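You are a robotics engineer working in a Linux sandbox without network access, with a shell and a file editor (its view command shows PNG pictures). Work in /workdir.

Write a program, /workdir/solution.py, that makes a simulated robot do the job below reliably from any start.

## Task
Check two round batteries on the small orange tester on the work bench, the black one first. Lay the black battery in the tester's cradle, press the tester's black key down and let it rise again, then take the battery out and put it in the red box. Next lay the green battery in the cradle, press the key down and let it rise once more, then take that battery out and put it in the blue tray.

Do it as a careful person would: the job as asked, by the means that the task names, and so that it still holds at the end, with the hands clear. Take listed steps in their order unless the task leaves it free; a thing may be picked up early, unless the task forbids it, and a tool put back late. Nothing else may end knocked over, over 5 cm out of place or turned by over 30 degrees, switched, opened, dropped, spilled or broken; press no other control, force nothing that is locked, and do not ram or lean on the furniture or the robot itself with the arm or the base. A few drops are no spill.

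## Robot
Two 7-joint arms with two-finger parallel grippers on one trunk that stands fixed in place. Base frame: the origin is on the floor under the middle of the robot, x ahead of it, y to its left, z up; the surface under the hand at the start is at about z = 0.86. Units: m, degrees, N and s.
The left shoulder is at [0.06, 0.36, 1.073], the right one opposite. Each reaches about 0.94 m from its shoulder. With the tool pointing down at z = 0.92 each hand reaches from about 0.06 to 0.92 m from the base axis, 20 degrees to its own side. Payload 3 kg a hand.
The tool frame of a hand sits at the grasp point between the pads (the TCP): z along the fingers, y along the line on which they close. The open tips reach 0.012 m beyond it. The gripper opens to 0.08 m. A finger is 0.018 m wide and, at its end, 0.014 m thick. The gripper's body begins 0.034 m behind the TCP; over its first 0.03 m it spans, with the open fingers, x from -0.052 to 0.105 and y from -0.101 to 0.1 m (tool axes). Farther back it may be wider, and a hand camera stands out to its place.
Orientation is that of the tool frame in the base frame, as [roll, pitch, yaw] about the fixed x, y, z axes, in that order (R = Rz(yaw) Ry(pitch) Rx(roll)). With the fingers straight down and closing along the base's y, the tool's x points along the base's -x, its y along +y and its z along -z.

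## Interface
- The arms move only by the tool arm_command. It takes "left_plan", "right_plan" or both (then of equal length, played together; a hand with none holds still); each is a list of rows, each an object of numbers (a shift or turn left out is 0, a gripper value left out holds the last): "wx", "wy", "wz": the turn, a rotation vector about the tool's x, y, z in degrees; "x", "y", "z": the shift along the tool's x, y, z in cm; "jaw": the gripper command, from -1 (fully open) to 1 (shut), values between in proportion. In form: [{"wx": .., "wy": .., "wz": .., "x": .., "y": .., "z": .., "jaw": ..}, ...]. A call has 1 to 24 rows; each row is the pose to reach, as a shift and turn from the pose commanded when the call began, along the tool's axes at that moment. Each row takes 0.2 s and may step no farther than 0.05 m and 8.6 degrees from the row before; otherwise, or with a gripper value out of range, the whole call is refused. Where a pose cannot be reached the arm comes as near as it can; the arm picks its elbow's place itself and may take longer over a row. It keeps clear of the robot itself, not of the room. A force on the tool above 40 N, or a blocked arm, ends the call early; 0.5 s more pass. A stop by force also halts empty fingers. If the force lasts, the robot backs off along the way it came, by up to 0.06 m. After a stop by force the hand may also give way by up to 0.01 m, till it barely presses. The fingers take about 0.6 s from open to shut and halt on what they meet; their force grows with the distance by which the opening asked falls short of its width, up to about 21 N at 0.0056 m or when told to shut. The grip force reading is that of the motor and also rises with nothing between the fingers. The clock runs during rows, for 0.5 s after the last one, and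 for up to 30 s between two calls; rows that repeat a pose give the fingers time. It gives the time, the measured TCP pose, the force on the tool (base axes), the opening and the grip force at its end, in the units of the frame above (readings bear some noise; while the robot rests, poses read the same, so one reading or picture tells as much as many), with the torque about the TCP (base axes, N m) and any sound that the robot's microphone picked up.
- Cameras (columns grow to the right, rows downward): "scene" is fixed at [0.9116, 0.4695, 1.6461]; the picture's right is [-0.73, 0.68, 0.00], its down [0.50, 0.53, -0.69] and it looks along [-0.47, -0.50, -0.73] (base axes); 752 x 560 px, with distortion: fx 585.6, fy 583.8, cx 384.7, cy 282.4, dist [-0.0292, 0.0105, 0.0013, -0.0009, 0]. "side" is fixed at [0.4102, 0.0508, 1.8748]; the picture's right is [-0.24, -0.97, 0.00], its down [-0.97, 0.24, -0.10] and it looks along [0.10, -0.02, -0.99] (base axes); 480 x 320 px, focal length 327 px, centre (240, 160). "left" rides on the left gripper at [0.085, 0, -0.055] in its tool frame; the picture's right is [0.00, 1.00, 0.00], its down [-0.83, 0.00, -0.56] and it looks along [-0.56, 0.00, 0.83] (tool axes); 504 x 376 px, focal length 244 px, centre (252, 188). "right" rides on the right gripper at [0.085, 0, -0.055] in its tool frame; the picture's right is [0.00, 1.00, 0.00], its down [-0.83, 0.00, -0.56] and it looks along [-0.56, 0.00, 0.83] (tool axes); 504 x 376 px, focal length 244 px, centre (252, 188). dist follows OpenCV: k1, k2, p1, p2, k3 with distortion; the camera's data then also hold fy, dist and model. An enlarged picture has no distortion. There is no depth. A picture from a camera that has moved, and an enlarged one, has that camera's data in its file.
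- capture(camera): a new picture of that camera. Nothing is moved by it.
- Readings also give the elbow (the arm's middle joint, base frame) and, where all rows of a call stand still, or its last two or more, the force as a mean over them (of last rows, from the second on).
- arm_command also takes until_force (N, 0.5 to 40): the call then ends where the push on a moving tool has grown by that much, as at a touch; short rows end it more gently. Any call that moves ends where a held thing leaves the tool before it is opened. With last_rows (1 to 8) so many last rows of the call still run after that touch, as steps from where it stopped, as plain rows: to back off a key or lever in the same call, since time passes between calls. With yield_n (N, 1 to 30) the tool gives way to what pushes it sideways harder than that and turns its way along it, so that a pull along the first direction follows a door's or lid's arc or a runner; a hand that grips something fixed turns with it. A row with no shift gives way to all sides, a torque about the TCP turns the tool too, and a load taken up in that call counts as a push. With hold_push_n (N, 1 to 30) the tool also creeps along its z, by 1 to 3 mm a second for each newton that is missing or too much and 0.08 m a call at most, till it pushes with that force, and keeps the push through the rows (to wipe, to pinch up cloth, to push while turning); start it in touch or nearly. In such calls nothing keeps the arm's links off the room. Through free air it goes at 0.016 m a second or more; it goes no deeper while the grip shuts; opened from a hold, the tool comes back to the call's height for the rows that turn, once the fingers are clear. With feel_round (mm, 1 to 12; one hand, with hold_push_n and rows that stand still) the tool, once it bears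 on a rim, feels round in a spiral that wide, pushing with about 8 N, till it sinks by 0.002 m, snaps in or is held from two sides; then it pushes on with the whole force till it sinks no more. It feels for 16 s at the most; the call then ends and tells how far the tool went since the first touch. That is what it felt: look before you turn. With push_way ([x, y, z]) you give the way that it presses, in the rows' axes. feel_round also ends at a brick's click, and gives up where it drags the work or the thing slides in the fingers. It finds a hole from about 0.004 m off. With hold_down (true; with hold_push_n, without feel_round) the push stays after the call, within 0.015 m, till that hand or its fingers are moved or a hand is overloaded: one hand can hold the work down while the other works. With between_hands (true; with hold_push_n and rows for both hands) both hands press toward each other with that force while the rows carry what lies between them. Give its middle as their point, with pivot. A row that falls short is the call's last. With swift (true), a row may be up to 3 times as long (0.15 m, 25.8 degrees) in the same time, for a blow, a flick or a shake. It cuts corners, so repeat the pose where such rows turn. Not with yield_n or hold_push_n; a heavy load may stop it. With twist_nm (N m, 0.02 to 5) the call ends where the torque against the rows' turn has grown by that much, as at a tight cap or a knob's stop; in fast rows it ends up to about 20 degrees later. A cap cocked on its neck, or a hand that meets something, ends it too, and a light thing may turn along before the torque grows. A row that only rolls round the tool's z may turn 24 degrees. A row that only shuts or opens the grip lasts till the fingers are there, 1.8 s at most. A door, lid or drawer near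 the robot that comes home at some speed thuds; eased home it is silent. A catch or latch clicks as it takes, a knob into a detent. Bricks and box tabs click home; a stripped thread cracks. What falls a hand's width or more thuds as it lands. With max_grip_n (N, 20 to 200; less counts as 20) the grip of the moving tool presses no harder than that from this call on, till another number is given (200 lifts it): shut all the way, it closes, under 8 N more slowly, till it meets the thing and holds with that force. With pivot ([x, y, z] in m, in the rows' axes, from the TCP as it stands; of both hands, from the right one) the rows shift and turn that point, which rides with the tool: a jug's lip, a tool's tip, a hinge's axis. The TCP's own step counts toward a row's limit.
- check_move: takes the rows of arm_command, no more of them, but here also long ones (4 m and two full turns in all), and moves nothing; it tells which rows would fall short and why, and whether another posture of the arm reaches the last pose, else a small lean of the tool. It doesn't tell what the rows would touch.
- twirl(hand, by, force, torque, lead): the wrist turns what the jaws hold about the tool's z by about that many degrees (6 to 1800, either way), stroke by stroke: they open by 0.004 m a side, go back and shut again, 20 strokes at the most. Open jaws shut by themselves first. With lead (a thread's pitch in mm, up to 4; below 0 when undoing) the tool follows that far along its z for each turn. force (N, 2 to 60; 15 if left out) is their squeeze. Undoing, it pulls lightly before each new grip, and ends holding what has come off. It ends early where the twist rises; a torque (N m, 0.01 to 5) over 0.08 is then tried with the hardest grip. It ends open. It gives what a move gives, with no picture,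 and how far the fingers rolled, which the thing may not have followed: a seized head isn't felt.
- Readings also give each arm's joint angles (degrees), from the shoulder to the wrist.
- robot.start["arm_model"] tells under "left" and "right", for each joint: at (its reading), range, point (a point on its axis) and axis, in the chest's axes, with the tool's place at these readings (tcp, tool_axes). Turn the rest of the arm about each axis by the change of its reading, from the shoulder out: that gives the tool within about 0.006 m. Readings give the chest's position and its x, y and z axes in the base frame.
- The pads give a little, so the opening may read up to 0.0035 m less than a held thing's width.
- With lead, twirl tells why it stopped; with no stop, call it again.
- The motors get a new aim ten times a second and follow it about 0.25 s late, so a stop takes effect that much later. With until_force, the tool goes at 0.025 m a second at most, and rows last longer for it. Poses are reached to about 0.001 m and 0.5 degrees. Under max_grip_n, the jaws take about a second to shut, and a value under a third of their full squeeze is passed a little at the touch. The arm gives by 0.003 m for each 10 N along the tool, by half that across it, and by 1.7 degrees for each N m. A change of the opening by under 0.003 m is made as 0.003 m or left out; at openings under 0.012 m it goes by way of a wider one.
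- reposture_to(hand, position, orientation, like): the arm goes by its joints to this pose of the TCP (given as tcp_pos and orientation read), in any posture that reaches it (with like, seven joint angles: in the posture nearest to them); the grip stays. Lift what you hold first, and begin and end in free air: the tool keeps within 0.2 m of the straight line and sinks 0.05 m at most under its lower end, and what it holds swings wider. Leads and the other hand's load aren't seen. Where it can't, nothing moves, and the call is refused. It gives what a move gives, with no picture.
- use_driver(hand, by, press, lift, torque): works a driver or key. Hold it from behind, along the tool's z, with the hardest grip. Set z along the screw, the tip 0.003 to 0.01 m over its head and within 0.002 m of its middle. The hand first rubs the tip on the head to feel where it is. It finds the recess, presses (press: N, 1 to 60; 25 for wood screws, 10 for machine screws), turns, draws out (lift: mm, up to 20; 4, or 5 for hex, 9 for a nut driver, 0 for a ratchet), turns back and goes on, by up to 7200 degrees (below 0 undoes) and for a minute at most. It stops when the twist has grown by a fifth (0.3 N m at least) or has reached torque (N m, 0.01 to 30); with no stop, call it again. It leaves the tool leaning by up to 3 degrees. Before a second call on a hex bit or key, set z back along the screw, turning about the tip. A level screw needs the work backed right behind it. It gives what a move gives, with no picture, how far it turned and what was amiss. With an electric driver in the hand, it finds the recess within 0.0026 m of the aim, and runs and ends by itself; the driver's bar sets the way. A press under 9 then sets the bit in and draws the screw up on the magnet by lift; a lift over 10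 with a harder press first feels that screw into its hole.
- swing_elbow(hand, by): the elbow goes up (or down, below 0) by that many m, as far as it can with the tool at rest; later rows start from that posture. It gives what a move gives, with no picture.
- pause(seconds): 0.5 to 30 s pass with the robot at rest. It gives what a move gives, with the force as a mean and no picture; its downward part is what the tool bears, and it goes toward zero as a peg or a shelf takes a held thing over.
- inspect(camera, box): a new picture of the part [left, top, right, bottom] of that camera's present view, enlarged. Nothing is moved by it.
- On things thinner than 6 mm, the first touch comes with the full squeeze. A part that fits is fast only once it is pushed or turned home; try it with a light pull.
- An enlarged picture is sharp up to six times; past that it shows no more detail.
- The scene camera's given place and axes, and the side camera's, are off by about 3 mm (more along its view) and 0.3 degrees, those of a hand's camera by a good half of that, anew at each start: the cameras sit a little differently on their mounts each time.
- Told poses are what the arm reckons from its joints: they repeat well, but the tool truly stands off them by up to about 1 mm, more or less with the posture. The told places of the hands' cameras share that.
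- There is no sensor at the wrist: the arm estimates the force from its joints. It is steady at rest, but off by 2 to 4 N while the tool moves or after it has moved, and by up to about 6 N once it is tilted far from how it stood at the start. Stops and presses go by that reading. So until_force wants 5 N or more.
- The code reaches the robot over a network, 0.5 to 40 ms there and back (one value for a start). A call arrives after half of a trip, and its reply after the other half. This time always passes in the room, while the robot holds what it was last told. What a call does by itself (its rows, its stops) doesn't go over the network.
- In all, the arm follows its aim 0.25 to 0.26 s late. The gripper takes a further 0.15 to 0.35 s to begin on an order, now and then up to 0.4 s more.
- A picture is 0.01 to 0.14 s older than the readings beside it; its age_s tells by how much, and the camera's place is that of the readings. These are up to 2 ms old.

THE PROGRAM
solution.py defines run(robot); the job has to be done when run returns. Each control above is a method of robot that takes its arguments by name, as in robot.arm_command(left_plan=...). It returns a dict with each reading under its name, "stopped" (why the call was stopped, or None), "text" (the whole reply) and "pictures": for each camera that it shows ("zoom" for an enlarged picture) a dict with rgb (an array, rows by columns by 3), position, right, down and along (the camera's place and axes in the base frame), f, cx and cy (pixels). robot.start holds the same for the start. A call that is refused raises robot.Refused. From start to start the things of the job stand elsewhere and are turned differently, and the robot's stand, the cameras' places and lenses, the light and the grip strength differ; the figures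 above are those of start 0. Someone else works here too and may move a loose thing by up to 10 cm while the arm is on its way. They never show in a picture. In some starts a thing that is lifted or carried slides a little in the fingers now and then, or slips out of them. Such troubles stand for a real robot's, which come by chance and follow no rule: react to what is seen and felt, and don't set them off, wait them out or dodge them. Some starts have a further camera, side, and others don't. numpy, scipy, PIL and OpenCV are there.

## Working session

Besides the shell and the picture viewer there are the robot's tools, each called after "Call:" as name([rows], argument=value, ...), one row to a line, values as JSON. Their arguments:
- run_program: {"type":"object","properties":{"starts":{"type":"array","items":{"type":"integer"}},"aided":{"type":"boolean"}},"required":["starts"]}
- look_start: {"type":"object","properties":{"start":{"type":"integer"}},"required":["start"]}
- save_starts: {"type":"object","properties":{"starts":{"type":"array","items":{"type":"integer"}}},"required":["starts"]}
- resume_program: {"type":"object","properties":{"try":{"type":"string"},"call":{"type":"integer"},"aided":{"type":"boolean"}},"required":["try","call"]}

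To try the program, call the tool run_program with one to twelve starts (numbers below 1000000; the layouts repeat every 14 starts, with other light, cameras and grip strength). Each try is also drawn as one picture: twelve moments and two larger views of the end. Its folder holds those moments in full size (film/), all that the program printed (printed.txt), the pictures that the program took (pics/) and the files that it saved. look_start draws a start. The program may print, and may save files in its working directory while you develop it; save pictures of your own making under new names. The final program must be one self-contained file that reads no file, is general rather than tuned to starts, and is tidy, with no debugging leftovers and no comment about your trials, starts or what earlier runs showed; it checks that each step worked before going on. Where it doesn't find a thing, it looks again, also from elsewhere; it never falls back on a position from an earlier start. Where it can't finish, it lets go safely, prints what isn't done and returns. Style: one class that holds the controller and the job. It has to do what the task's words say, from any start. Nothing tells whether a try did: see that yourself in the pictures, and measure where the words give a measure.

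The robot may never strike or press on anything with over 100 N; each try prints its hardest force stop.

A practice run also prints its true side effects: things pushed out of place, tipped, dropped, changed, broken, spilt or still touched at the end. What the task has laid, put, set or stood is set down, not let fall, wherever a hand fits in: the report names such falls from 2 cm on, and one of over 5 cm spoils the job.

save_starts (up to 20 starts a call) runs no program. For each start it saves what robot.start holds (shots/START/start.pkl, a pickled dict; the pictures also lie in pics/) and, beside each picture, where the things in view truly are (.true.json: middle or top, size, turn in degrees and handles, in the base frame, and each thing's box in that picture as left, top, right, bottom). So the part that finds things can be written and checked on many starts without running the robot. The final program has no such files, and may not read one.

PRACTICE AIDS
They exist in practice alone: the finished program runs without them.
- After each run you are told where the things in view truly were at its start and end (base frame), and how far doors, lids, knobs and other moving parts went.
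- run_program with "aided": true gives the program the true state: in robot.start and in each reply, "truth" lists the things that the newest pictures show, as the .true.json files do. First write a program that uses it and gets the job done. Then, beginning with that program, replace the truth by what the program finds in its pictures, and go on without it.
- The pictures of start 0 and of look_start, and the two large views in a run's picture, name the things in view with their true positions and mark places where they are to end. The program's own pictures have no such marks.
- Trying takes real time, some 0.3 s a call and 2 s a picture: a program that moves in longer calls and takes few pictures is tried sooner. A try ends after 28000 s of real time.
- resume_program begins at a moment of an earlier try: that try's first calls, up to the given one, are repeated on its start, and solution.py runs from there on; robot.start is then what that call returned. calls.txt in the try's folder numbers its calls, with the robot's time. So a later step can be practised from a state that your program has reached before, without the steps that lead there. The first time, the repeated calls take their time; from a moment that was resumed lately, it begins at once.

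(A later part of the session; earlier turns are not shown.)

```bash
cd /workdir && sed -n 760,1200p w/sol.py; echo ------; cat w/mk.sh; echo -----; cat w/dev2.py
```

```text
        """For each pose, how high the points of the hand stay above the map."""
        world = poses[:, None, :3] + points @ attitude(poses).transpose(0, 2, 1)
        cells = np.clip(np.rint((world[..., :2] - ORIGIN) / CELL).astype(int), 0, np.array(SHAPE) - 1)
        return (world[..., 2] - self.tops[margin][cells[..., 0], cells[..., 1]]).min(1)

    def cost(self, hand, poses, points):
        """How awkward the poses are for the arm and how close to other things; infinite where they can't be had."""
        stretch, twist = arm_strain(hand, poses)
        stretch, twist = np.maximum(stretch, arm_strain(hand, poses + 0.045 * UP)[0]), np.abs(twist)
        cost = (0.1 * np.abs(poses[:, 4]) + 150 * np.maximum(stretch - 0.695, 0)
                + 0.004 * twist + 0.12 * np.maximum(twist - 110, 0) + 0.7 * self.parked(hand))
        cost[(stretch > MAX_STRETCH) | (twist > MAX_TWIST)] = np.inf
        for margin, penalty in zip(MARGINS, (np.inf, 12.0, 3.0, 1.0)):
            live = np.flatnonzero(np.isfinite(cost))
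            if len(live):
                cost[live[self.headroom(poses[live], points, margin) < 0]] += penalty
        return cost

    def grasps(self, colour):
        """All ways to take the battery, best first, each with the place that it will have in the fingers."""
        battery, tester = self.things[colour].copy(), self.things['tester']
        seated, floor = self.lies_in(colour, 'tester'), battery[2] - RADIUS
        if seated:
            battery[2:] = BENCH + SEAT_HEIGHT + RADIUS, tester[3] + 180 * (abs(wrap(battery[3] - tester[3])) > 90), 0
        elif floor < BENCH + 0.002:
            battery[2], battery[4], floor = BENCH + RADIUS, 0, BENCH
        on_tester = within(tester, TESTER_SIZE, battery)
        if on_tester:
            floor = BENCH + WALL_HEIGHT
        # Jaws that are set askew across a free battery turn it straight as they shut.
        ways = [(ACROSS, (0, 180), (0,), (0,), (0,))]
        if not seated:
            ways = [(ACROSS, (0, 180), (0,), (0, -0.008, 0.008), (0, -6, 6)), (ENDWISE, (90, -90), (0,), (0,), (0,)),
                    (ACROSS + 0.005, (0, 180), (-18, -9, 9, 18), (0, -0.008, 0.008), (0, -6, 6))]
        found = []
        for hand, (gap, *choices) in itertools.product(HANDS, ways):
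            turns, skews, shifts, rolls, pitches = combinations(*choices, np.arange(-28, 29, 4)).T
            rocked = (gap / 2 + 0.014) * np.abs(np.sin(np.radians(rolls)))
            lifts = np.maximum(0.002 * (not on_tester) - rocked, 0)
            poses = np.c_[np.zeros((len(turns), 2)), floor + tip_drop(pitches) + rocked, battery[3] + turns + skews,
                          pitches, rolls]
            frames, grips = attitude(poses), battery[:3] + shifts[:, None] * direction(battery[3])
            pads = bite(pitches)[:, None] * frames[..., 0]
            depths = (battery[2] - poses[:, 2] - pads[:, 2]) / frames[:, 2, 2]
            poses[:, :2] = (grips - pads - depths[:, None] * frames[..., 2])[:, :2]
            costs = self.cost(hand, poses + 0.003 * UP, hand_points(gap)) + 6 * (gap == ENDWISE)
            costs += 250 * np.abs(shifts) + 0.4 * np.abs(skews) + 0.6 * np.abs(rolls)
            costs += 3 * seated * (np.abs(wrap(poses[:, 3] - tester[3])) > 90)
            for k in np.flatnonzero(np.isfinite(costs)):
                axis = direction(battery[3] + skews[k], battery[4])
                centre = grips[k] - shifts[k] * axis - (poses[k] + lifts[k] * UP)[:3]
                found.append(SimpleNamespace(colour=colour, hand=hand, pose=poses[k], lift=lifts[k], cost=costs[k],
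                                             opening=gap, gap=gap if gap == ENDWISE else ACROSS,
                                             axis=axis @ frames[k], centre=centre @ frames[k]))
        return sorted(found, key=lambda grasp: grasp.cost)

    def free_spots(self):
        room = CELL * cv2.distanceTransform((self.tops[MARGINS[0]] < BENCH + 0.004).astype(np.uint8), cv2.DIST_L2, 5)
        spots = combinations(np.arange(0.44, 0.69, 0.02), np.arange(-0.3, 0.31, 0.02))
        cells = np.rint((spots - ORIGIN) / CELL).astype(int)
        merit = np.minimum(room[cells[:, 0], cells[:, 1]], 0.11) - 0.2 * np.linalg.norm(spots - [0.58, 0], axis=1)
        return spots[np.argsort(-merit)[:3]]

    def release(self, held, goal):
        """The best pose in which to let go of the held battery at the goal, with its cost."""
        tester, lifts, pitches, max_slope = self.things['tester'], [0], np.arange(-28, 29, 4), 16
        if held.gap == ENDWISE and goal != 'bench':
            return None, np.inf
        if goal == 'tester':
            spots, floor = on_thing(tester, CRADLE)[None, :2], BENCH + SEAT_HEIGHT
            spins, pitches, max_slope = [tester[3] + 180 * (held.axis[0] > 0)], np.arange(-28, 29, 2), 4.5
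        elif goal == 'bench':
            spots, floor, spins = self.free_spots(), BENCH, np.arange(0, 360, 15)
        else:
            kind, container = CONTAINERS[goal], self.things[goal]
            count = int((kind.size[0] - 0.06) / 0.014)
            spots = np.array([on_thing(container, (0.007 * k, 0))[:2] for k in range(-count, count + 1)])
            floor, spins, lifts = BENCH + kind.floor, container[3] + np.arange(0, 360, 15), [0, 0.006, 0.013]
        options = combinations(range(len(spots)), lifts, spins, pitches)
        spots, lifts = spots[options[:, 0].astype(int)], options[:, 1]
        poses = np.c_[np.zeros((len(options), 3)), options[:, 2:], np.zeros(len(options))]
        axes, offsets = attitude(poses) @ held.axis, attitude(poses) @ held.centre
        slopes = np.degrees(np.arcsin(np.abs(axes[:, 2])))
        tips_down = (BENCH + WALL_HEIGHT if goal == 'tester' else floor) + tip_drop(poses[:, 4])
        battery_down = floor + RADIUS + LENGTH / 2 * np.abs(axes[:, 2]) - offsets[:, 2]
        poses[:, :3] = np.c_[spots - offsets[:, :2], np.maximum(tips_down, battery_down) + lifts]
        costs = 0.3 * slopes + 1000 * lifts + 0.003 * np.abs(wrap(poses[:, 3] - held.pose[3]))
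        if goal == 'tester':
            costs += 3 * (held.axis[0] > 0)
        elif goal == 'bench':
            costs += 0.05 * np.abs(wrap(np.degrees(np.arctan2(axes[:, 1], axes[:, 0])) - tester[3]))
        else:
            costs += 15 * np.linalg.norm(spots - self.things[goal][:2], axis=1)
        poses, costs = poses[slopes < max_slope], costs[slopes < max_slope]
        if not len(poses):
            return None, np.inf
        costs += self.cost(held.hand, poses + 0.001 * UP, hand_points(held.gap, None if goal == 'tester' else held))
        return poses[costs.argmin()], costs.min()

    def release_pose(self):
        """Where to let go of the held battery: at its goal, or on the bench if it has to be taken anew."""
        for self.held.goal in (self.held.goal, 'bench'):
            pose, cost = self.release(self.held, self.held.goal)
            if np.isfinite(cost):
                return pose
        raise RuntimeError(f'there is no room to set {title(self.held.colour)} down')

    def plan(self, colour, goal):
        """Choose a grasp from which the battery can go to the goal, or else by way of a free spot on the bench."""
        self.update_map(without=colour)
        grasps, best, lowest = self.grasps(colour), None, np.inf
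        for target, detour in ((goal, 0.0), ('bench', 14.0)):
            workable = 0
            for grasp in grasps[:None if target == 'tester' else 150]:
                if grasp.cost + detour < lowest and workable < 20:
                    cost = grasp.cost + detour + self.release(grasp, target)[1]
                    workable += np.isfinite(cost)
                    if cost < lowest:
                        best, lowest, grasp.goal = grasp, cost, target
        if best is None:
            raise RuntimeError(f'there is no room to grasp {title(colour)}')
        return best

    def key_pose(self, hands):
        """Which of the hands presses the key, and the pose in which its shut fingers touch it."""
        tester = self.things['tester']
        poses = combinations([0], [0], [0], tester[3] + np.array([0, -30, 30]), np.arange(0, 29, 4), [0])
        tips = np.c_[bite(poses[:, 4]), np.zeros(len(poses)), np.full(len(poses), TIP)]
        poses[:, :2] = on_thing(tester, KEY)[:2] - np.einsum('nij,nj->ni', attitude(poses), tips)[:, :2]
        poses[:, 2] = BENCH + KEY_HEIGHT + tip_drop(poses[:, 4])
        costs = {hand: self.cost(hand, poses - 0.003 * UP, PALM) + 0.03 * np.abs(poses[:, 3] - tester[3])
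                 + 3 * self.parked(hand) for hand in hands}
        hand = min(costs, key=lambda hand: costs[hand].min())
        if not np.isfinite(costs[hand].min()):
            raise RuntimeError('there is no room to press the key')
        return hand, poses[costs[hand].argmin()]

    def aside(self, hand, pose):
        """A second, steeper place from which to look at what lies at the pose, on the side that is easier to reach."""
        places = [pose + np.r_[0.055 * direction(pose[3] + turn)[:2], 0.06, 0, 0, 0] for turn in (55, -55)]
        return within_reach(hand, min(places, key=lambda place: arm_strain(hand, place)[0]))

    # ---------------------------------------------------------------------------------------------- moving
    def measured(self, hand):
        matrix = Rotation.from_euler('xyz', self.reply[hand + '_orientation'], degrees=True).as_matrix()
        spin, roll, lean = Rotation.from_matrix(matrix @ DOWN).as_euler('ZXY', degrees=True)
        return np.r_[self.reply[hand + '_tcp_pos'], self.pose[hand][3] + wrap(spin - self.pose[hand][3]), -lean, roll]

    def at_height(self, hand, z):
        return self.pose[hand] + UP * (z - self.pose[hand][2])

    def follow(self, hand, waypoints, step=0.04, gap=None, settle=0, **options):
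        """Move through the waypoints in rows of at most that step, then stand still for so many rows."""
        if gap is not None:
            self.gap[hand] = gap
        poses, previous = [], self.pose[hand]
        for point in waypoints:
            change = point - previous
            count = np.ceil(max(np.linalg.norm(change[:3]) / step, np.linalg.norm(change[3:]) / 7.0) - 1e-6)
            poses += [previous + change * share / count for share in np.arange(1, count + 1)]
            previous = point
        poses += [previous] * settle
        for first in range(0, len(poses), 24):
            start, frame, rows = self.pose[hand], attitude(self.pose[hand]), []
            for pose in poses[first:first + 24]:
                turn = Rotation.from_matrix(frame.T @ attitude(pose)).as_rotvec(degrees=True)
                values = [*(100 * (pose[:3] - start[:3]) @ frame), *turn, 1 - 2 * self.gap[hand] / OPEN]
                rows.append(dict(zip(('x', 'y', 'z', 'wx', 'wy', 'wz', 'jaw'), map(float, values))))
            self.reply = self.robot.arm_command(**{hand + '_plan': rows}, **options)
            self.pose[hand] = pose
            if self.reply['stopped'] or 'out of reach' in self.reply['text']:
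                self.pose[hand] = self.measured(hand)
                raise RuntimeError(f"the {hand} arm stopped ({self.reply['stopped'] or 'out of reach'})")

    def set_gap(self, hand, gap):
        self.follow(hand, [], gap=gap, settle=4)

    def creep(self, hand, z):
        self.follow(hand, [self.at_height(hand, z)], step=0.0015, settle=2)

    def rise(self, hand, by):
        """Go up, gently at first."""
        start = self.pose[hand]
        self.follow(hand, [*(start + UP * height for height in (0.001, 0.002, 0.0035, 0.0055, 0.008, 0.013)),
                           within_reach(hand, start + UP * by)], step=0.012)

    def hover(self, hand, goal, gap=None):
        """Go over everything on the way to the pose, or to as much above it as leaves room round the hand."""
        points, start = hand_points(max(self.gap[hand], gap or 0), self.held), self.pose[hand]
        goal = goal + UP * max(0.0, 0.012 - self.headroom(goal[None], points, MARGINS[-1])[0])
        goal = wound(hand, within_reach(hand, goal))
        distance, turn = np.linalg.norm((goal - start)[:2]), np.linalg.norm((goal - start)[3:])
        path = np.linspace(start, goal, 5 + 4 * int(max(distance / 0.036, turn / 6.8)))
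        # A long way is taken high enough to clear the box, wherever it may have been put meanwhile.
        lowest = BENCH + CONTAINERS['box'].height + 0.024 if distance > 0.07 else BENCH
        for _ in range(2):
            path[1:-1] = [within_reach(hand, pose) for pose in path[1:-1]]
            level = max(lowest, (path[:, 2] + 0.012 - self.headroom(path, points, MARGINS[-1])).max())
            path[:, 2] = np.maximum(np.linspace(start[2], goal[2], len(path)), level)
        self.follow(hand, [*path[::4], goal], gap=gap, settle=3)

    def approach(self, hand, pose):
        """Come straight down, on guard, to just above the pose, and take out what is left of a sideways error."""
        self.follow(hand, [wound(hand, pose + 0.009 * UP)], step=0.01, settle=2, until_force=10)
        for _ in range(3):
            error = pose[:2] - self.measured(hand)[:2]
            if np.linalg.norm(error) < 0.0005:
                break
            self.follow(hand, [self.pose[hand] + np.r_[0.7 * error, 0, 0, 0, 0]], settle=2)

    def touch_down(self, hand, z):
        """Creep down until the fingers rest on something near that height; return where they do."""
        for depth in (0.002, 0.005):
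            self.creep(hand, z - depth)
            if self.measured(hand)[2] - self.pose[hand][2] > 0.001:
                break
        return self.measured(hand)[2]

    def parked(self, hand):
        return np.linalg.norm((self.pose[hand] - mirrored(hand, PARK))[:3]) < 0.02

    def park(self, hand):
        if not self.parked(hand):
            above = within_reach(hand, self.at_height(hand, max(self.pose[hand][2], 1.03)))
            self.follow(hand, [above])
            self.follow(hand, [mirrored(hand, PARK)], gap=None if self.held and self.held.hand == hand else OPEN)

    def take_turn(self, hand):
        for other in HANDS.keys() - {hand}:
            self.park(other)

    def get_clear(self):
        """Lift a low hand off whatever it has met, keeping hold of a battery that is still in its fingers."""
        for hand in HANDS:
            if self.held and self.held.hand == hand and not self.gripping():
                with contextlib.suppress(*self.setbacks):
                    gap, self.held = self.reply[hand + '_finger_gap'], None
                    self.set_gap(hand, min(OPEN, gap + 0.008))
            with contextlib.suppress(*self.setbacks):
                if self.pose[hand][2] < BENCH + 0.07:
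                    self.rise(hand, 0.05)
                if self.reply[hand + '_elbow'][2] < shoulder(hand)[2] + 0.06:
                    self.reply = self.robot.swing_elbow(hand=hand, by=0.25)


def run(robot):
    BatteryCheck(robot).run()
------
#!/bin/bash
# mk.sh [faultfile]
cd /workdir/w
python - "$@" <<'PY'
import sys
d=open('dev2.py').read()
if len(sys.argv)>1: d=d.replace('#FAULTS',open(sys.argv[1]).read())
open('../solution.py','w').write(open('sol.py').read()+d)
PY
python -c "import ast;ast.parse(open('/workdir/solution.py').read())"
-----

import pickle, traceback, builtins, time as _time
_dbg=[]; _D=[None]
def print(*a,**k):
    _dbg.append('[%6.1f] '%(_D[0].reply['time'] if _D[0] else 0)+' '.join(map(str,a)))
    if str(a[0]).startswith(('Looking','Stopped','Both','FAULT')): builtins.print(_dbg[-1][:200])
def _r(v,n=1): return np.round(np.asarray(v,float),n).tolist()
def _err(q,t,sym=False):
    d=q[:3]-t[:3]; return _r(np.r_[1e3*d@direction(t[3]),1e3*d@direction(t[3]+90),1e3*d[2],wrap(2*(q[3]-t[3]))/2 if sym else wrap(q[3]-t[3]),q[4]-t[4]])
def TRACE(name,score,quality,pose):
    d=_D[0]; n=d.held.colour if name=='held' else name
    try: e=_err(pose,d.true(n),n in CONTAINERS)
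    except KeyError: e=_r(pose,4)
    print('      see',name,'s %.2f q %.2f'%(score,quality),e)
class Dev(BatteryCheck):
    def __init__(s, robot):
        super().__init__(robot); s.log=[]; s.tag='start'; s.truth={}; s.learn(robot.start); s.n={}
    def learn(s, rep):
        for t in rep.get('truth', []):
            n=t['name']
            if n=='rechargeable battery':
                if 'green' not in s.truth:
                    if t['centre'][2]<0.869: s.truth['green']=t
                    continue
                if t['tilt']==0 and t['centre'][2]==0.87 and t['yaw'] in (-177.0,-174.0): s.truth['tray%d'%t['yaw']]=t
                elif t['centre'][2]==0.87 and any(k.startswith('tray-') and abs(v['yaw']-t['yaw'])<3 for k,v in s.truth.items()): pass
                else: s.truth['green']=t
            elif n=='battery': s.truth['black']=t
            elif n=='battery tray':
                if 'top' in t: s.truth[n]=t
            elif n=='soap scrap': pass
            else: s.truth[n]=t
    def true(s, name):
        T=s.truth
        if name in ('black','green'): t=T[name]; return np.r_[t['centre'], t['yaw'], 0]
        if name=='box': t=T['spent battery box']; return np.r_[t['centre'][:2],0.86,t['yaw'],0]
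        if name=='tray': t=T['battery tray']; return np.r_[t['top'][:2],0.86,t['yaw'],0]
        t=T['battery tester cradle']; p=np.r_[t['top'][:2],0.86,t['yaw']+90,0]; p[:3]=on_thing(p,-CRADLE); return p
    def keep(s,hand,pic,key):
        s.log.append(dict(tag=s.tag,pic=pic,key=key,hand=hand,truth=dict(s.truth),pose=s.measured(hand),gap=s.reply[hand+'_finger_gap'],time=s.reply['time'],held=s.held and dict(vars(s.held)),things={k:v.copy() for k,v in s.things.items()}))
    def shot(s,hand):
        rep=s.robot.capture(camera=hand); s.learn(rep); s.keep(hand,rep['pictures'][hand],hand)
        return s.measured(hand),rep['pictures'][hand]
    def view(s,hand,pose,picture,masked=True):
        if picture['f']!=s.robot.start['pictures'][hand]['f']: s.keep(hand,picture,'zoom')
        return super().view(hand,pose,picture,masked)
    def count(s,k):
        s.n[k]=s.n.get(k,0)+1; return s.n[k]
    def follow(s,hand,*a,**k):
        try: super().follow(hand,*a,**k)
        finally:
            old=dict(s.truth); s.learn(s.reply)
            if s.reply.get('heard'): print('   heard', s.reply['heard'])
            F=s.reply[hand+'_ft_force']
            if np.linalg.norm(F)>14 or s.reply['stopped']: print('   FORCE',F,s.reply['stopped'],s.tag,_r(s.measured(hand),4))
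            if s.reply[hand+'_elbow'][2]<1.15: print('   ELBOW',s.reply[hand+'_elbow'],s.tag)
            for k,v in s.truth.items():
                if k in old and 'size' in v and not (s.held and k==s.held.colour):
                    a,b=(np.array(t.get('centre',t.get('top'))) for t in (old[k],v))
                    if np.linalg.norm(a-b)>0.006: print('   MOVED',k,a,b,old[k].get('yaw'),v.get('yaw'),s.tag,{h:_r(s.pose[h][:3],2) for h in HANDS})
    def survey(s):
        s.tag='survey%d'%(s.count('survey')-1); print(s.tag); t=_time.process_time(); super().survey(); print('   cpu',round(_time.process_time()-t,1))
        s.maps=getattr(s,'maps',[])+[({k:v.copy() for k,v in s.things.items()},s.clutter)]
    def measure_battery(s,colour,hand,lookouts):
        s.tag='battery_'+colour; print('   look',colour,hand); super().measure_battery(colour,hand,lookouts)
    def measure_thing(s,name,hand):
        s.tag='goal_'+name; super().measure_thing(name,hand)
    def measure_held(s):
        s.tag='held_'+s.held.colour; c=s.held.centre; super().measure_held(); print('      in hand',_r(c*1e3),'->',_r(s.held.centre*1e3),'gap',s.reply[s.held.hand+'_finger_gap'])
    def read_display(s,hand):
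        s.tag='display'; p=super().read_display(hand); s.patches=getattr(s,'patches',[])+[p]
        print('      display',[round(float(likeness(q,p)),3) for q in s.patches[(len(s.patches)-1)//3*3:-1]],s.reply[hand+'_ft_force'],_r(s.measured(hand),4)); return p
    def plan(s, colour, goal):
        t=_time.process_time(); g=super().plan(colour,goal); print('plan',colour,goal,'->',g.goal,g.hand,_r(g.pose,3),g.gap,round(g.cost,1),'cpu',round(_time.process_time()-t,1)); return g
    def release_pose(s):
        p=super().release_pose(); print('   release',s.held.goal,_r(p,4)); return p
    def touch_down(s,hand,z):
        t=super().touch_down(hand,z); print('   touch',round(1e3*(t-z),1),s.reply[hand+'_ft_force']); return t
    def set_gap(s,hand,gap):
        super().set_gap(hand,gap); print('   gap',round(gap,3),s.reply[hand+'_finger_gap'],s.reply[hand+'_ft_force'])
#FAULTS
def run(robot):
    d=_D[0]=Dev(robot)
    try: d.run()
    except Exception: print(traceback.format_exc()); builtins.print('FAILED',_dbg[-1][-300:])
    open('dbg.txt','w').write('\n'.join(_dbg)+'\n')
    pickle.dump(d.log,open('log.pkl','wb')); pickle.dump(getattr(d,'maps',[]),open('maps.pkl','wb'))
```

```bash
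cd /workdir && grep -n "see box" runs/015*/dbg.txt runs/016*/dbg.txt | awk '{print}' | sort -t q -k2 | head -8; bash w/mk.sh; du -sh runs; df -h . | tail -1
```

```text
runs/016_start51/dbg.txt:3:[  57.2]       see box s 0.88 q 0.64 [-1.0, -0.5, -0.6, -0.2, 0.0]
runs/016_start45/dbg.txt:3:[  57.8]       see box s 0.91 q 0.81 [-0.1, -0.7, -0.1, 0.3, 0.0]
runs/015_start0/dbg.txt:3:[  56.4]       see box s 0.90 q 0.81 [-0.3, 0.1, -0.2, -0.1, 0.0]
runs/016_start50/dbg.txt:3:[  58.5]       see box s 0.87 q 0.81 [0.4, 1.6, -1.0, -0.7, 0.0]
runs/016_start54/dbg.txt:102:[ 455.0]       see box s 0.93 q 0.82 [-0.6, -1.7, -0.3, -0.5, 0.0]
runs/016_start54/dbg.txt:142:[ 566.6]       see box s 0.91 q 0.83 [-0.2, -1.5, -0.7, -0.4, 0.0]
runs/016_start48/dbg.txt:3:[  57.6]       see box s 0.86 q 0.84 [-0.1, 0.3, -1.6, -0.2, 0.0]
runs/016_start54/dbg.txt:3:[  57.7]       see box s 0.94 q 0.84 [-0.7, -1.8, -0.3, -0.4, 0.0]
2.6G	runs
/dev/vda        252G  4.5G   77G   6% /
```

Call:
run_program(starts=[54,56,57,58,59,60,61,62], aided=true)

```text
start 54: the program ran to its end; ended at 308 s after 182 calls; force stops 0; side effects: none; picture: runs/017_start54/film.png
truly, at the start (base frame, m): battery middle [0.718, -0.257, 0.867], turned -80.0 degrees; battery tester cradle top [0.765, -0.042, 0.882], turned -98.0 degrees; battery test button middle [0.765, -0.082, 0.888], slid to -0.0 (shut 0.0, open 0.003); spent battery box middle [0.591, -0.276, 0.882], turned 8.0 degrees; rechargeable battery middle [0.479, -0.146, 0.867], turned 164.0 degrees; battery tray top [0.67, 0.1, 0.863], turned -90.0 degrees; rechargeable battery middle [0.67, 0.145, 0.87], turned -174.0 degrees; rechargeable battery middle [0.67, 0.1, 0.87], turned -177.0 degrees; battery tray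 middle [0.67, 0.1, 0.868], turned -90.0 degrees; toothbrush middle [0.63, 0.302, 0.867], turned 94.0 degrees; baby soother middle [0.71, 0.235, 0.878], turned 110.0 degrees; uv steriliser start button middle [0.797, 0.225, 0.934], slid to -0.0 (shut 0.0, open 0.003); soap scrap middle [0.66, -0.39, 0.868], turned 98.0 degrees; link bracelet middle [0.71, 0.365, 0.865], turned 90.0 degrees; soap scrap middle [0.66, -0.44, 0.868], turned 90.0 degrees; soap scrap dish middle [0.66, -0.44, 0.867], turned -87.0 degrees
truly, at the end (base frame, m): battery middle [0.592, -0.275, 0.87], turned 68.0 degrees; battery tester cradle top [0.765, -0.042, 0.882], turned -98.0 degrees; battery test button middle [0.765, -0.083, 0.888], slid to -0.0 (shut 0.0, open 0.003); spent battery box middle [0.591, -0.276, 0.882], turned 8.0 degrees; rechargeable battery middle [0.671, 0.066, 0.87], turned 60.0 degrees; battery tray top [0.67, 0.1, 0.863], turned -90.0 degrees; nine-volt battery middle [0.65, 0.66, 0.868], turned -100.0 degrees; reading glasses middle [0.65, 0.5, 0.868], turned 98.0 degrees; soap scrap middle [0.66, -0.49, 0.868], turned 82.0 degrees; soap scrap middle [0.66, -0.44, 0.868], turned 90.0 degrees; soap scrap dish middle [0.66, -0.44, 0.867], turned -87.0 degrees; smoke detector test button middle [0.659, 0.809, 0.896], slid to -0.0 (shut 0.0, open 0.003); torch switch middle [0.691, -0.761, 0.904], slid to -0.0 (shut 0.0, open 0.012)
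truly, parts that move: battery test button slides from 0 (shut) to 3 (open) mm: -0 at the start, -0 to 3 on the way, -0 at the end; uv steriliser start button slides from 0 (shut) to 3 (open) mm: -0 at the start, -0 to -0 on the way, -0 at the end; torch switch slides from 0 (shut) to 12 (open) mm: -0 at the start, -0 to -0 on the way, -0 at the end; bench inner left top drawer slides from 0 (shut) to 347 (open) mm: 0 at the start, 0 to 0 on the way, 0 at the end; ultrasonic cleaner start button slides from 0 (shut) to 3 (open) mm: -0 at the start, -0 to -0 on the way, -0 at the end; uv steriliser lid turns from 0 (shut) to 105 (open) degrees: -0 at the start, -0 to -0 on the way, -0 at the end; label word dial turns from -60 (shut) to 60 (open) degrees: -0 at the start, -0 to -0 on the way, -0 at the end; print button slides from 0 (shut) to 3 (open) mm: -0 at the start, -0 to -0 on the way, -0 at the end
[ 301.5] Both batteries are checked and put away.

start 56: the program ran to its end; ended at 246 s after 149 calls; force stops 1, the hardest at 40 N; side effects: none; picture: runs/017_start56/film.png
truly, at the start (base frame, m): battery middle [0.586, 0.117, 0.867], turned -86.0 degrees; battery tester cradle top [0.765, 0.058, 0.882], turned -98.0 degrees; battery test button middle [0.765, 0.018, 0.888], slid to -0.0 (shut 0.0, open 0.003); spent battery box middle [0.448, -0.089, 0.882], turned -101.0 degrees; rechargeable battery middle [0.433, 0.259, 0.867], turned 4.0 degrees; battery tray top [0.67, 0.2, 0.863], turned -90.0 degrees; rechargeable battery middle [0.67, 0.245, 0.87], turned -174.0 degrees; rechargeable battery middle [0.67, 0.2, 0.87], turned -177.0 degrees; battery tray middle [0.67, 0.2, 0.868], turned -90.0 degrees; toothbrush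 middle [0.63, 0.402, 0.867], turned 94.0 degrees; baby soother middle [0.71, 0.335, 0.878], turned 110.0 degrees; uv steriliser start button middle [0.797, 0.325, 0.934], slid to -0.0 (shut 0.0, open 0.003); link bracelet middle [0.71, 0.465, 0.865], turned 90.0 degrees; soap scrap middle [0.66, -0.29, 0.868], turned 98.0 degrees; battery tester middle [0.75, 0.04, 0.875], turned -98.0 degrees; print button middle [0.8, -0.168, 0.919], slid to -0.0 (shut 0.0, open 0.003)
truly, at the end (base frame, m): battery middle [0.448, -0.089, 0.87], turned -41.0 degrees; battery tester cradle top [0.765, 0.058, 0.882], turned -98.0 degrees; battery test button middle [0.765, 0.018, 0.888], slid to -0.0 (shut 0.0, open 0.003); spent battery box middle [0.448, -0.089, 0.882], turned -101.0 degrees; rechargeable battery middle [0.671, 0.157, 0.87], turned -60.0 degrees; battery tray top [0.67, 0.2, 0.863], turned -90.0 degrees; reading glasses middle [0.65, 0.6, 0.868], turned 98.0 degrees; torch switch middle [0.691, -0.66, 0.904], slid to -0.0 (shut 0.0, open 0.012); torch crank middle [0.691, -0.726, 0.917], turned to 0.0 degrees (shut 0.0, open 360.0); nine-volt battery middle [0.65, 0.76, 0.868], turned -100.0 degrees; toothbrush middle [0.63, 0.402, 0.867], turned 94.0 degrees
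truly, parts that move: battery test button slides from 0 (shut) to 3 (open) mm: -0 at the start, -0 to 3 on the way, -0 at the end; uv steriliser start button slides from 0 (shut) to 3 (open) mm: -0 at the start, -0 to -0 on the way, -0 at the end; print button slides from 0 (shut) to 3 (open) mm: -0 at the start, -0 to -0 on the way, -0 at the end; uv steriliser lid turns from 0 (shut) to 105 (open) degrees: -0 at the start, -0 to -0 on the way, -0 at the end; label word dial turns from -60 (shut) to 60 (open) degrees: -0 at the start, -0 to -0 on the way, -0 at the end; label printer lid turns from 0 (shut) to 105 (open) degrees: -0 at the start, -0 to -0 on the way, -0 at the end; bench inner right top drawer slides from 0 (shut) to 347 (open) mm: 0 at the start, 0 to 0 on the way, 0 at the end; press ram slides from 0 (shut) to 80 (open) mm: -0 at the start, -0 to -0 on the way, -0 at the end
[ 240.4] Both batteries are checked and put away.

start 57: the program ran to its end; ended at 316 s after 185 calls; force stops 0; side effects: none; picture: runs/017_start57/film.png
truly, at the start (base frame, m): battery middle [0.847, -0.015, 0.867], turned -134.0 degrees; battery tester cradle top [0.765, 0.008, 0.882], turned -98.0 degrees; battery test button middle [0.765, -0.032, 0.888], slid to -0.0 (shut 0.0, open 0.003); spent battery box middle [0.518, -0.227, 0.882], turned 147.0 degrees; rechargeable battery middle [0.456, 0.025, 0.867], turned -162.0 degrees; battery tray top [0.67, 0.15, 0.863], turned -90.0 degrees; print button middle [0.8, -0.218, 0.919], slid to -0.0 (shut 0.0, open 0.003); label word dial middle [0.808, -0.154, 0.927], turned to -0.0 degrees (shut -60.0, open 60.0); soap scrap middle [0.66, -0.34, 0.868], turned 98.0 degrees; soap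 scrap middle [0.66, -0.39, 0.868], turned 90.0 degrees; soap scrap dish middle [0.66, -0.39, 0.867], turned -87.0 degrees; tape cassette middle [0.77, -0.335, 0.87], turned -90.0 degrees; soap scrap middle [0.66, -0.44, 0.868], turned 82.0 degrees; label printer middle [0.86, -0.167, 0.889], turned -90.0 degrees; label printer lid middle [0.898, -0.18, 0.923], turned to -0.0 degrees (shut 0.0, open 105.0); battery tester middle [0.75, -0.01, 0.875], turned -98.0 degrees
truly, at the end (base frame, m): battery middle [0.518, -0.226, 0.87], turned 57.0 degrees; battery tester cradle top [0.764, 0.008, 0.882], turned -98.0 degrees; battery test button middle [0.765, -0.032, 0.888], slid to -0.0 (shut 0.0, open 0.003); spent battery box middle [0.518, -0.227, 0.882], turned 147.0 degrees; rechargeable battery middle [0.669, 0.11, 0.87], turned 75.0 degrees; battery tray top [0.67, 0.15, 0.863], turned -90.0 degrees; reading glasses middle [0.65, 0.55, 0.868], turned 98.0 degrees; torch switch middle [0.691, -0.71, 0.904], slid to -0.0 (shut 0.0, open 0.012); soap scrap middle [0.66, -0.44, 0.868], turned 82.0 degrees; torch crank middle [0.691, -0.776, 0.917], turned to 0.0 degrees (shut 0.0, open 360.0)
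truly, parts that move: battery test button slides from 0 (shut) to 3 (open) mm: -0 at the start, -0 to 3 on the way, -0 at the end; print button slides from 0 (shut) to 3 (open) mm: -0 at the start, -0 to -0 on the way, -0 at the end; label word dial turns from -60 (shut) to 60 (open) degrees: -0 at the start, -0 to -0 on the way, -0 at the end; label printer lid turns from 0 (shut) to 105 (open) degrees: -0 at the start, -0 to -0 on the way, -0 at the end; uv steriliser start button slides from 0 (shut) to 3 (open) mm: -0 at the start, -0 to -0 on the way, -0 at the end; torch switch slides from 0 (shut) to 12 (open) mm: -0 at the start, -0 to -0 on the way, -0 at the end; torch crank turns from 0 (shut) to 360 (open) degrees: 0 at the start, 0 to 0 on the way, 0 at the end; bench inner left top drawer slides from 0 (shut) to 347 (open) mm: 0 at the start, 0 to 0 on the way, 0 at the end
[ 309.6] Both batteries are checked and put away.

start 58: the program ran to its end; ended at 344 s after 195 calls; force stops 1, the hardest at 40 N; side effects: none; picture: runs/017_start58/film.png
truly, at the start (base frame, m): battery middle [0.557, 0.113, 0.867], turned 116.0 degrees; battery tester cradle top [0.765, -0.042, 0.882], turned -98.0 degrees; battery test button middle [0.765, -0.082, 0.888], slid to -0.0 (shut 0.0, open 0.003); spent battery box middle [0.589, -0.138, 0.882], turned -34.0 degrees; rechargeable battery middle [0.457, 0.088, 0.867], turned 127.0 degrees; battery tray top [0.67, 0.1, 0.863], turned -90.0 degrees; label word dial middle [0.808, -0.204, 0.927], turned to -0.0 degrees (shut -60.0, open 60.0); print button middle [0.8, -0.268, 0.919], slid to -0.0 (shut 0.0, open 0.003); soap scrap middle [0.66, -0.39, 0.868], turned 98.0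 degrees; rechargeable battery middle [0.67, 0.145, 0.87], turned -174.0 degrees; toothbrush middle [0.63, 0.302, 0.867], turned 94.0 degrees; rechargeable battery middle [0.67, 0.1, 0.87], turned -177.0 degrees; uv steriliser start button middle [0.797, 0.225, 0.934], slid to -0.0 (shut 0.0, open 0.003); baby soother middle [0.71, 0.235, 0.878], turned 110.0 degrees; battery tray middle [0.67, 0.1, 0.868], turned -90.0 degrees; battery tester middle [0.75, -0.06, 0.875], turned -98.0 degrees
truly, at the end (base frame, m): battery middle [0.589, -0.137, 0.87], turned 56.0 degrees; battery tester cradle top [0.765, -0.042, 0.882], turned -98.0 degrees; battery test button middle [0.765, -0.082, 0.888], slid to -0.0 (shut 0.0, open 0.003); spent battery box middle [0.589, -0.138, 0.882], turned -34.0 degrees; rechargeable battery middle [0.67, 0.059, 0.87], turned 60.0 degrees; battery tray top [0.67, 0.1, 0.863], turned -90.0 degrees; reading glasses middle [0.65, 0.5, 0.868], turned 98.0 degrees; soap scrap middle [0.66, -0.49, 0.868], turned 82.0 degrees; soap scrap middle [0.66, -0.44, 0.868], turned 90.0 degrees; soap scrap dish middle [0.66, -0.44, 0.867], turned -87.0 degrees
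truly, parts that move: battery test button slides from 0 (shut) to 3 (open) mm: -0 at the start, -0 to 3 on the way, -0 at the end; label word dial turns from -60 (shut) to 60 (open) degrees: -0 at the start, -0 to -0 on the way, -0 at the end; print button slides from 0 (shut) to 3 (open) mm: -0 at the start, -0 to -0 on the way, -0 at the end; uv steriliser start button slides from 0 (shut) to 3 (open) mm: -0 at the start, -0 to -0 on the way, -0 at the end; uv steriliser lid turns from 0 (shut) to 105 (open) degrees: -0 at the start, -0 to -0 on the way, -0 at the end; bench inner left top drawer slides from 0 (shut) to 347 (open) mm: 0 at the start, 0 to 0 on the way, 0 at the end; ultrasonic cleaner start button slides from 0 (shut) to 3 (open) mm: -0 at the start, -0 to -0 on the way, -0 at the end; bench inner right top drawer slides from 0 (shut) to 347 (open) mm: 0 at the start, 0 to 0 on the way, 0 at the end
[ 129.9] Looking again because the right arm stopped (stopped in row 8 (right hand): the force on the tool passed its limit at 40 N (the readings are from after the stop); the commanded pose is now th
[ 338.4] Both batteries are checked and put away.

start 59: the program ran to its end; ended at 254 s after 155 calls; force stops 0; side effects: none; picture: runs/017_start59/film.png
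truly, at the start (base frame, m): battery middle [0.561, -0.088, 0.867], turned 79.0 degrees; battery tester cradle top [0.765, 0.008, 0.882], turned -98.0 degrees; battery test button middle [0.765, -0.032, 0.888], slid to -0.0 (shut 0.0, open 0.003); spent battery box middle [0.468, -0.219, 0.882], turned 81.0 degrees; rechargeable battery middle [0.544, 0.097, 0.867], turned 37.0 degrees; battery tray top [0.67, 0.15, 0.863], turned -90.0 degrees; print button middle [0.8, -0.218, 0.919], slid to -0.0 (shut 0.0, open 0.003); soap scrap middle [0.66, -0.34, 0.868], turned 98.0 degrees; label word dial middle [0.808, -0.154, 0.927], turned to -0.0 degrees (shut -60.0, open 60.0); soap scrap middle [0.66, -0.39, 0.868], turned 90.0 degrees; soap scrap dish middle [0.66, -0.39, 0.867], turned -87.0 degrees; tape cassette middle [0.77, -0.335, 0.87], turned -90.0 degrees; rechargeable battery middle [0.67, 0.195, 0.87], turned -174.0 degrees; rechargeable battery middle [0.67, 0.15, 0.87], turned -177.0 degrees; soap scrap middle [0.66, -0.44, 0.868], turned 82.0 degrees; toothbrush middle [0.63, 0.352, 0.867], turned 94.0 degrees
truly, at the end (base frame, m): battery middle [0.469, -0.219, 0.87], turned 21.0 degrees; battery tester cradle top [0.765, 0.009, 0.882], turned -98.0 degrees; battery test button middle [0.765, -0.032, 0.888], slid to -0.0 (shut 0.0, open 0.003); spent battery box middle [0.468, -0.219, 0.882], turned 81.0 degrees; rechargeable battery middle [0.671, 0.11, 0.87], turned 60.0 degrees; battery tray top [0.67, 0.15, 0.863], turned -90.0 degrees; nine-volt battery middle [0.65, 0.71, 0.868], turned -100.0 degrees; torch switch middle [0.691, -0.711, 0.904], slid to -0.0 (shut 0.0, open 0.012); soap scrap middle [0.66, -0.44, 0.868], turned 82.0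 degrees; torch crank middle [0.69, -0.776, 0.917], turned to 0.0 degrees (shut 0.0, open 360.0)
truly, parts that move: battery test button slides from 0 (shut) to 3 (open) mm: -0 at the start, -0 to 3 on the way, -0 at the end; print button slides from 0 (shut) to 3 (open) mm: -0 at the start, -0 to -0 on the way, -0 at the end; label word dial turns from -60 (shut) to 60 (open) degrees: -0 at the start, -0 to -0 on the way, -0 at the end; uv steriliser start button slides from 0 (shut) to 3 (open) mm: -0 at the start, -0 to -0 on the way, -0 at the end; bench inner left top drawer slides from 0 (shut) to 347 (open) mm: 0 at the start, 0 to 0 on the way, 0 at the end; torch crank turns from 0 (shut) to 360 (open) degrees: 0 at the start, 0 to 0 on the way, 0 at the end; ultrasonic cleaner start button slides from 0 (shut) to 3 (open) mm: -0 at the start, -0 to -0 on the way, -0 at the end; uv steriliser lid turns from 0 (shut) to 105 (open) degrees: -0 at the start, -0 to -0 on the way, -0 at the end
[ 248.2] Both batteries are checked and put away.

start 60: the program ran to its end; ended at 271 s after 161 calls; force stops 0; side effects: none; picture: runs/017_start60/film.png
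truly, at the start (base frame, m): battery middle [0.489, -0.077, 0.867], turned 153.0 degrees; battery tester cradle top [0.765, 0.008, 0.882], turned -98.0 degrees; battery test button middle [0.765, -0.032, 0.888], slid to -0.0 (shut 0.0, open 0.003); spent battery box middle [0.53, -0.304, 0.882], turned 127.0 degrees; rechargeable battery middle [0.403, 0.069, 0.867], turned 120.0 degrees; battery tray top [0.67, 0.15, 0.863], turned -90.0 degrees; soap scrap middle [0.66, -0.34, 0.868], turned 98.0 degrees; soap scrap middle [0.66, -0.39, 0.868], turned 90.0 degrees; soap scrap dish middle [0.66, -0.39, 0.867], turned -87.0 degrees; print button middle [0.8, -0.218, 0.919], slid to -0.0 (shut 0.0, open 0.003); label word dial middle [0.808, -0.154, 0.927], turned to -0.0 degrees (shut -60.0, open 60.0); soap scrap middle [0.66, -0.44, 0.868], turned 82.0 degrees; rechargeable battery middle [0.67, 0.195, 0.87], turned -174.0 degrees; rechargeable battery middle [0.67, 0.15, 0.87], turned -177.0 degrees; tape cassette middle [0.77, -0.335, 0.87], turned -90.0 degrees; battery tray middle [0.67, 0.15, 0.868], turned -90.0 degrees
truly, at the end (base frame, m): battery middle [0.529, -0.304, 0.87], turned 37.0 degrees; battery tester cradle top [0.765, 0.008, 0.882], turned -98.0 degrees; battery test button middle [0.765, -0.032, 0.888], slid to -0.0 (shut 0.0, open 0.003); spent battery box middle [0.53, -0.304, 0.882], turned 127.0 degrees; rechargeable battery middle [0.67, 0.109, 0.87], turned 60.0 degrees; battery tray top [0.67, 0.15, 0.863], turned -90.0 degrees; reading glasses middle [0.65, 0.55, 0.868], turned 98.0 degrees; nine-volt battery middle [0.65, 0.71, 0.868], turned -100.0 degrees; torch switch middle [0.691, -0.71, 0.904], slid to -0.0 (shut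 0.0, open 0.012); soap scrap middle [0.66, -0.44, 0.868], turned 82.0 degrees; torch crank middle [0.691, -0.776, 0.917], turned to 0.0 degrees (shut 0.0, open 360.0)
truly, parts that move: battery test button slides from 0 (shut) to 3 (open) mm: -0 at the start, -0 to 3 on the way, -0 at the end; print button slides from 0 (shut) to 3 (open) mm: -0 at the start, -0 to -0 on the way, -0 at the end; label word dial turns from -60 (shut) to 60 (open) degrees: -0 at the start, -0 to -0 on the way, -0 at the end; uv steriliser start button slides from 0 (shut) to 3 (open) mm: -0 at the start, -0 to -0 on the way, -0 at the end; torch switch slides from 0 (shut) to 12 (open) mm: -0 at the start, -0 to -0 on the way, -0 at the end; bench inner left top drawer slides from 0 (shut) to 347 (open) mm: 0 at the start, 0 to 0 on the way, 0 at the end; ultrasonic cleaner start button slides from 0 (shut) to 3 (open) mm: -0 at the start, -0 to -0 on the way, -0 at the end; uv steriliser lid turns from 0 (shut) to 105 (open) degrees: -0 at the start, -0 to -0 on the way, -0 at the end
[ 264.1] Both batteries are checked and put away.

start 61: the program ran to its end; ended at 257 s after 151 calls; force stops 0; side effects: none; picture: runs/017_start61/film.png
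truly, at the start (base frame, m): battery middle [0.694, -0.133, 0.867], turned -179.0 degrees; battery tester cradle top [0.765, 0.008, 0.882], turned -98.0 degrees; battery test button middle [0.765, -0.032, 0.888], slid to -0.0 (shut 0.0, open 0.003); spent battery box middle [0.48, -0.072, 0.882], turned 165.0 degrees; rechargeable battery middle [0.445, 0.123, 0.867], turned 55.0 degrees; battery tray top [0.67, 0.15, 0.863], turned -90.0 degrees; soap scrap middle [0.66, -0.34, 0.868], turned 98.0 degrees; print button middle [0.8, -0.218, 0.919], slid to -0.0 (shut 0.0, open 0.003); soap scrap middle [0.66, -0.39, 0.868], turned 90.0 degrees; soap scrap dish middle [0.66, -0.39, 0.867], turned -87.0 degrees; label word dial middle [0.808, -0.154, 0.927], turned to -0.0 degrees (shut -60.0, open 60.0); tape cassette middle [0.77, -0.335, 0.87], turned -90.0 degrees; soap scrap middle [0.66, -0.44, 0.868], turned 82.0 degrees; label printer middle [0.86, -0.167, 0.889], turned -90.0 degrees; rechargeable battery middle [0.67, 0.195, 0.87], turned -174.0 degrees; toothbrush middle [0.63, 0.352, 0.867], turned 94.0 degrees
truly, at the end (base frame, m): battery middle [0.48, -0.071, 0.87], turned 75.0 degrees; battery tester cradle top [0.765, 0.008, 0.882], turned -98.0 degrees; battery test button middle [0.765, -0.032, 0.888], slid to -0.0 (shut 0.0, open 0.003); spent battery box middle [0.48, -0.072, 0.882], turned 165.0 degrees; rechargeable battery middle [0.671, 0.109, 0.87], turned 75.0 degrees; battery tray top [0.67, 0.15, 0.863], turned -90.0 degrees; reading glasses middle [0.65, 0.55, 0.868], turned 98.0 degrees; torch switch middle [0.691, -0.711, 0.904], slid to -0.0 (shut 0.0, open 0.012); soap scrap middle [0.66, -0.44, 0.868], turned 82.0 degrees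; torch crank middle [0.69, -0.776, 0.917], turned to 0.0 degrees (shut 0.0, open 360.0)
truly, parts that move: battery test button slides from 0 (shut) to 3 (open) mm: -0 at the start, -0 to 3 on the way, -0 at the end; print button slides from 0 (shut) to 3 (open) mm: -0 at the start, -0 to -0 on the way, -0 at the end; label word dial turns from -60 (shut) to 60 (open) degrees: -0 at the start, -0 to -0 on the way, -0 at the end; uv steriliser start button slides from 0 (shut) to 3 (open) mm: -0 at the start, -0 to -0 on the way, -0 at the end; bench inner left top drawer slides from 0 (shut) to 347 (open) mm: 0 at the start, 0 to 0 on the way, 0 at the end; ultrasonic cleaner start button slides from 0 (shut) to 3 (open) mm: -0 at the start, -0 to -0 on the way, -0 at the end; uv steriliser lid turns from 0 (shut) to 105 (open) degrees: -0 at the start, -0 to -0 on the way, -0 at the end; label printer lid turns from 0 (shut) to 105 (open) degrees: -0 at the start, -0 to -0 on the way, -0 at the end
[ 250.7] Both batteries are checked and put away.

start 62: the program ran to its end; ended at 256 s after 163 calls; force stops 0; side effects: none; picture: runs/017_start62/film.png
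truly, at the start (base frame, m): battery middle [0.482, -0.05, 0.867], turned -129.0 degrees; battery tester cradle top [0.815, 0.058, 0.882], turned -98.0 degrees; battery test button middle [0.815, 0.018, 0.888], slid to -0.0 (shut 0.0, open 0.003); spent battery box middle [0.677, 0.001, 0.882], turned -90.0 degrees; rechargeable battery middle [0.431, 0.065, 0.867], turned -23.0 degrees; battery tray top [0.72, 0.2, 0.863], turned -90.0 degrees; soap scrap middle [0.71, -0.29, 0.868], turned 98.0 degrees; soap scrap middle [0.71, -0.34, 0.868], turned 90.0 degrees; soap scrap dish middle [0.71, -0.34, 0.867], turned -87.0 degrees; soap scrap middle [0.71, -0.39, 0.868], turned 82.0 degrees; print button middle [0.85, -0.168, 0.919], slid to -0.0 (shut 0.0, open 0.003); tape cassette middle [0.82, -0.285, 0.87], turned -90.0 degrees; label word dial middle [0.858, -0.104, 0.927], turned to -0.0 degrees (shut -60.0, open 60.0); toothbrush middle [0.68, 0.402, 0.867], turned 94.0 degrees; rechargeable battery middle [0.72, 0.245, 0.87], turned -174.0 degrees; press ram middle [0.945, -0.46, 1.039], slid to -0.0 (shut 0.0, open 0.08)
truly, at the end (base frame, m): battery middle [0.68, 0.006, 0.87], turned -30.0 degrees; battery tester cradle top [0.815, 0.058, 0.882], turned -98.0 degrees; battery test button middle [0.815, 0.018, 0.888], slid to -0.0 (shut 0.0, open 0.003); spent battery box middle [0.677, 0.001, 0.882], turned -90.0 degrees; rechargeable battery middle [0.721, 0.164, 0.87], turned -45.0 degrees; battery tray top [0.72, 0.2, 0.863], turned -90.0 degrees; reading glasses middle [0.7, 0.6, 0.868], turned 98.0 degrees
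truly, parts that move: battery test button slides from 0 (shut) to 3 (open) mm: -0 at the start, -0 to 3 on the way, -0 at the end; print button slides from 0 (shut) to 3 (open) mm: -0 at the start, -0 to -0 on the way, -0 at the end; label word dial turns from -60 (shut) to 60 (open) degrees: -0 at the start, -0 to -0 on the way, -0 at the end; press ram slides from 0 (shut) to 80 (open) mm: -0 at the start, -0 to -0 on the way, -0 at the end; uv steriliser start button slides from 0 (shut) to 3 (open) mm: -0 at the start, -0 to -0 on the way, -0 at the end; ultrasonic cleaner start button slides from 0 (shut) to 3 (open) mm: -0 at the start, -0 to -0 on the way, -0 at the end; uv steriliser lid turns from 0 (shut) to 105 (open) degrees: -0 at the start, -0 to -0 on the way, -0 at the end; label printer lid turns from 0 (shut) to 105 (open) degrees: -0 at the start, -0 to -0 on the way, -0 at the end
[ 251.2] Both batteries are checked and put away.
```

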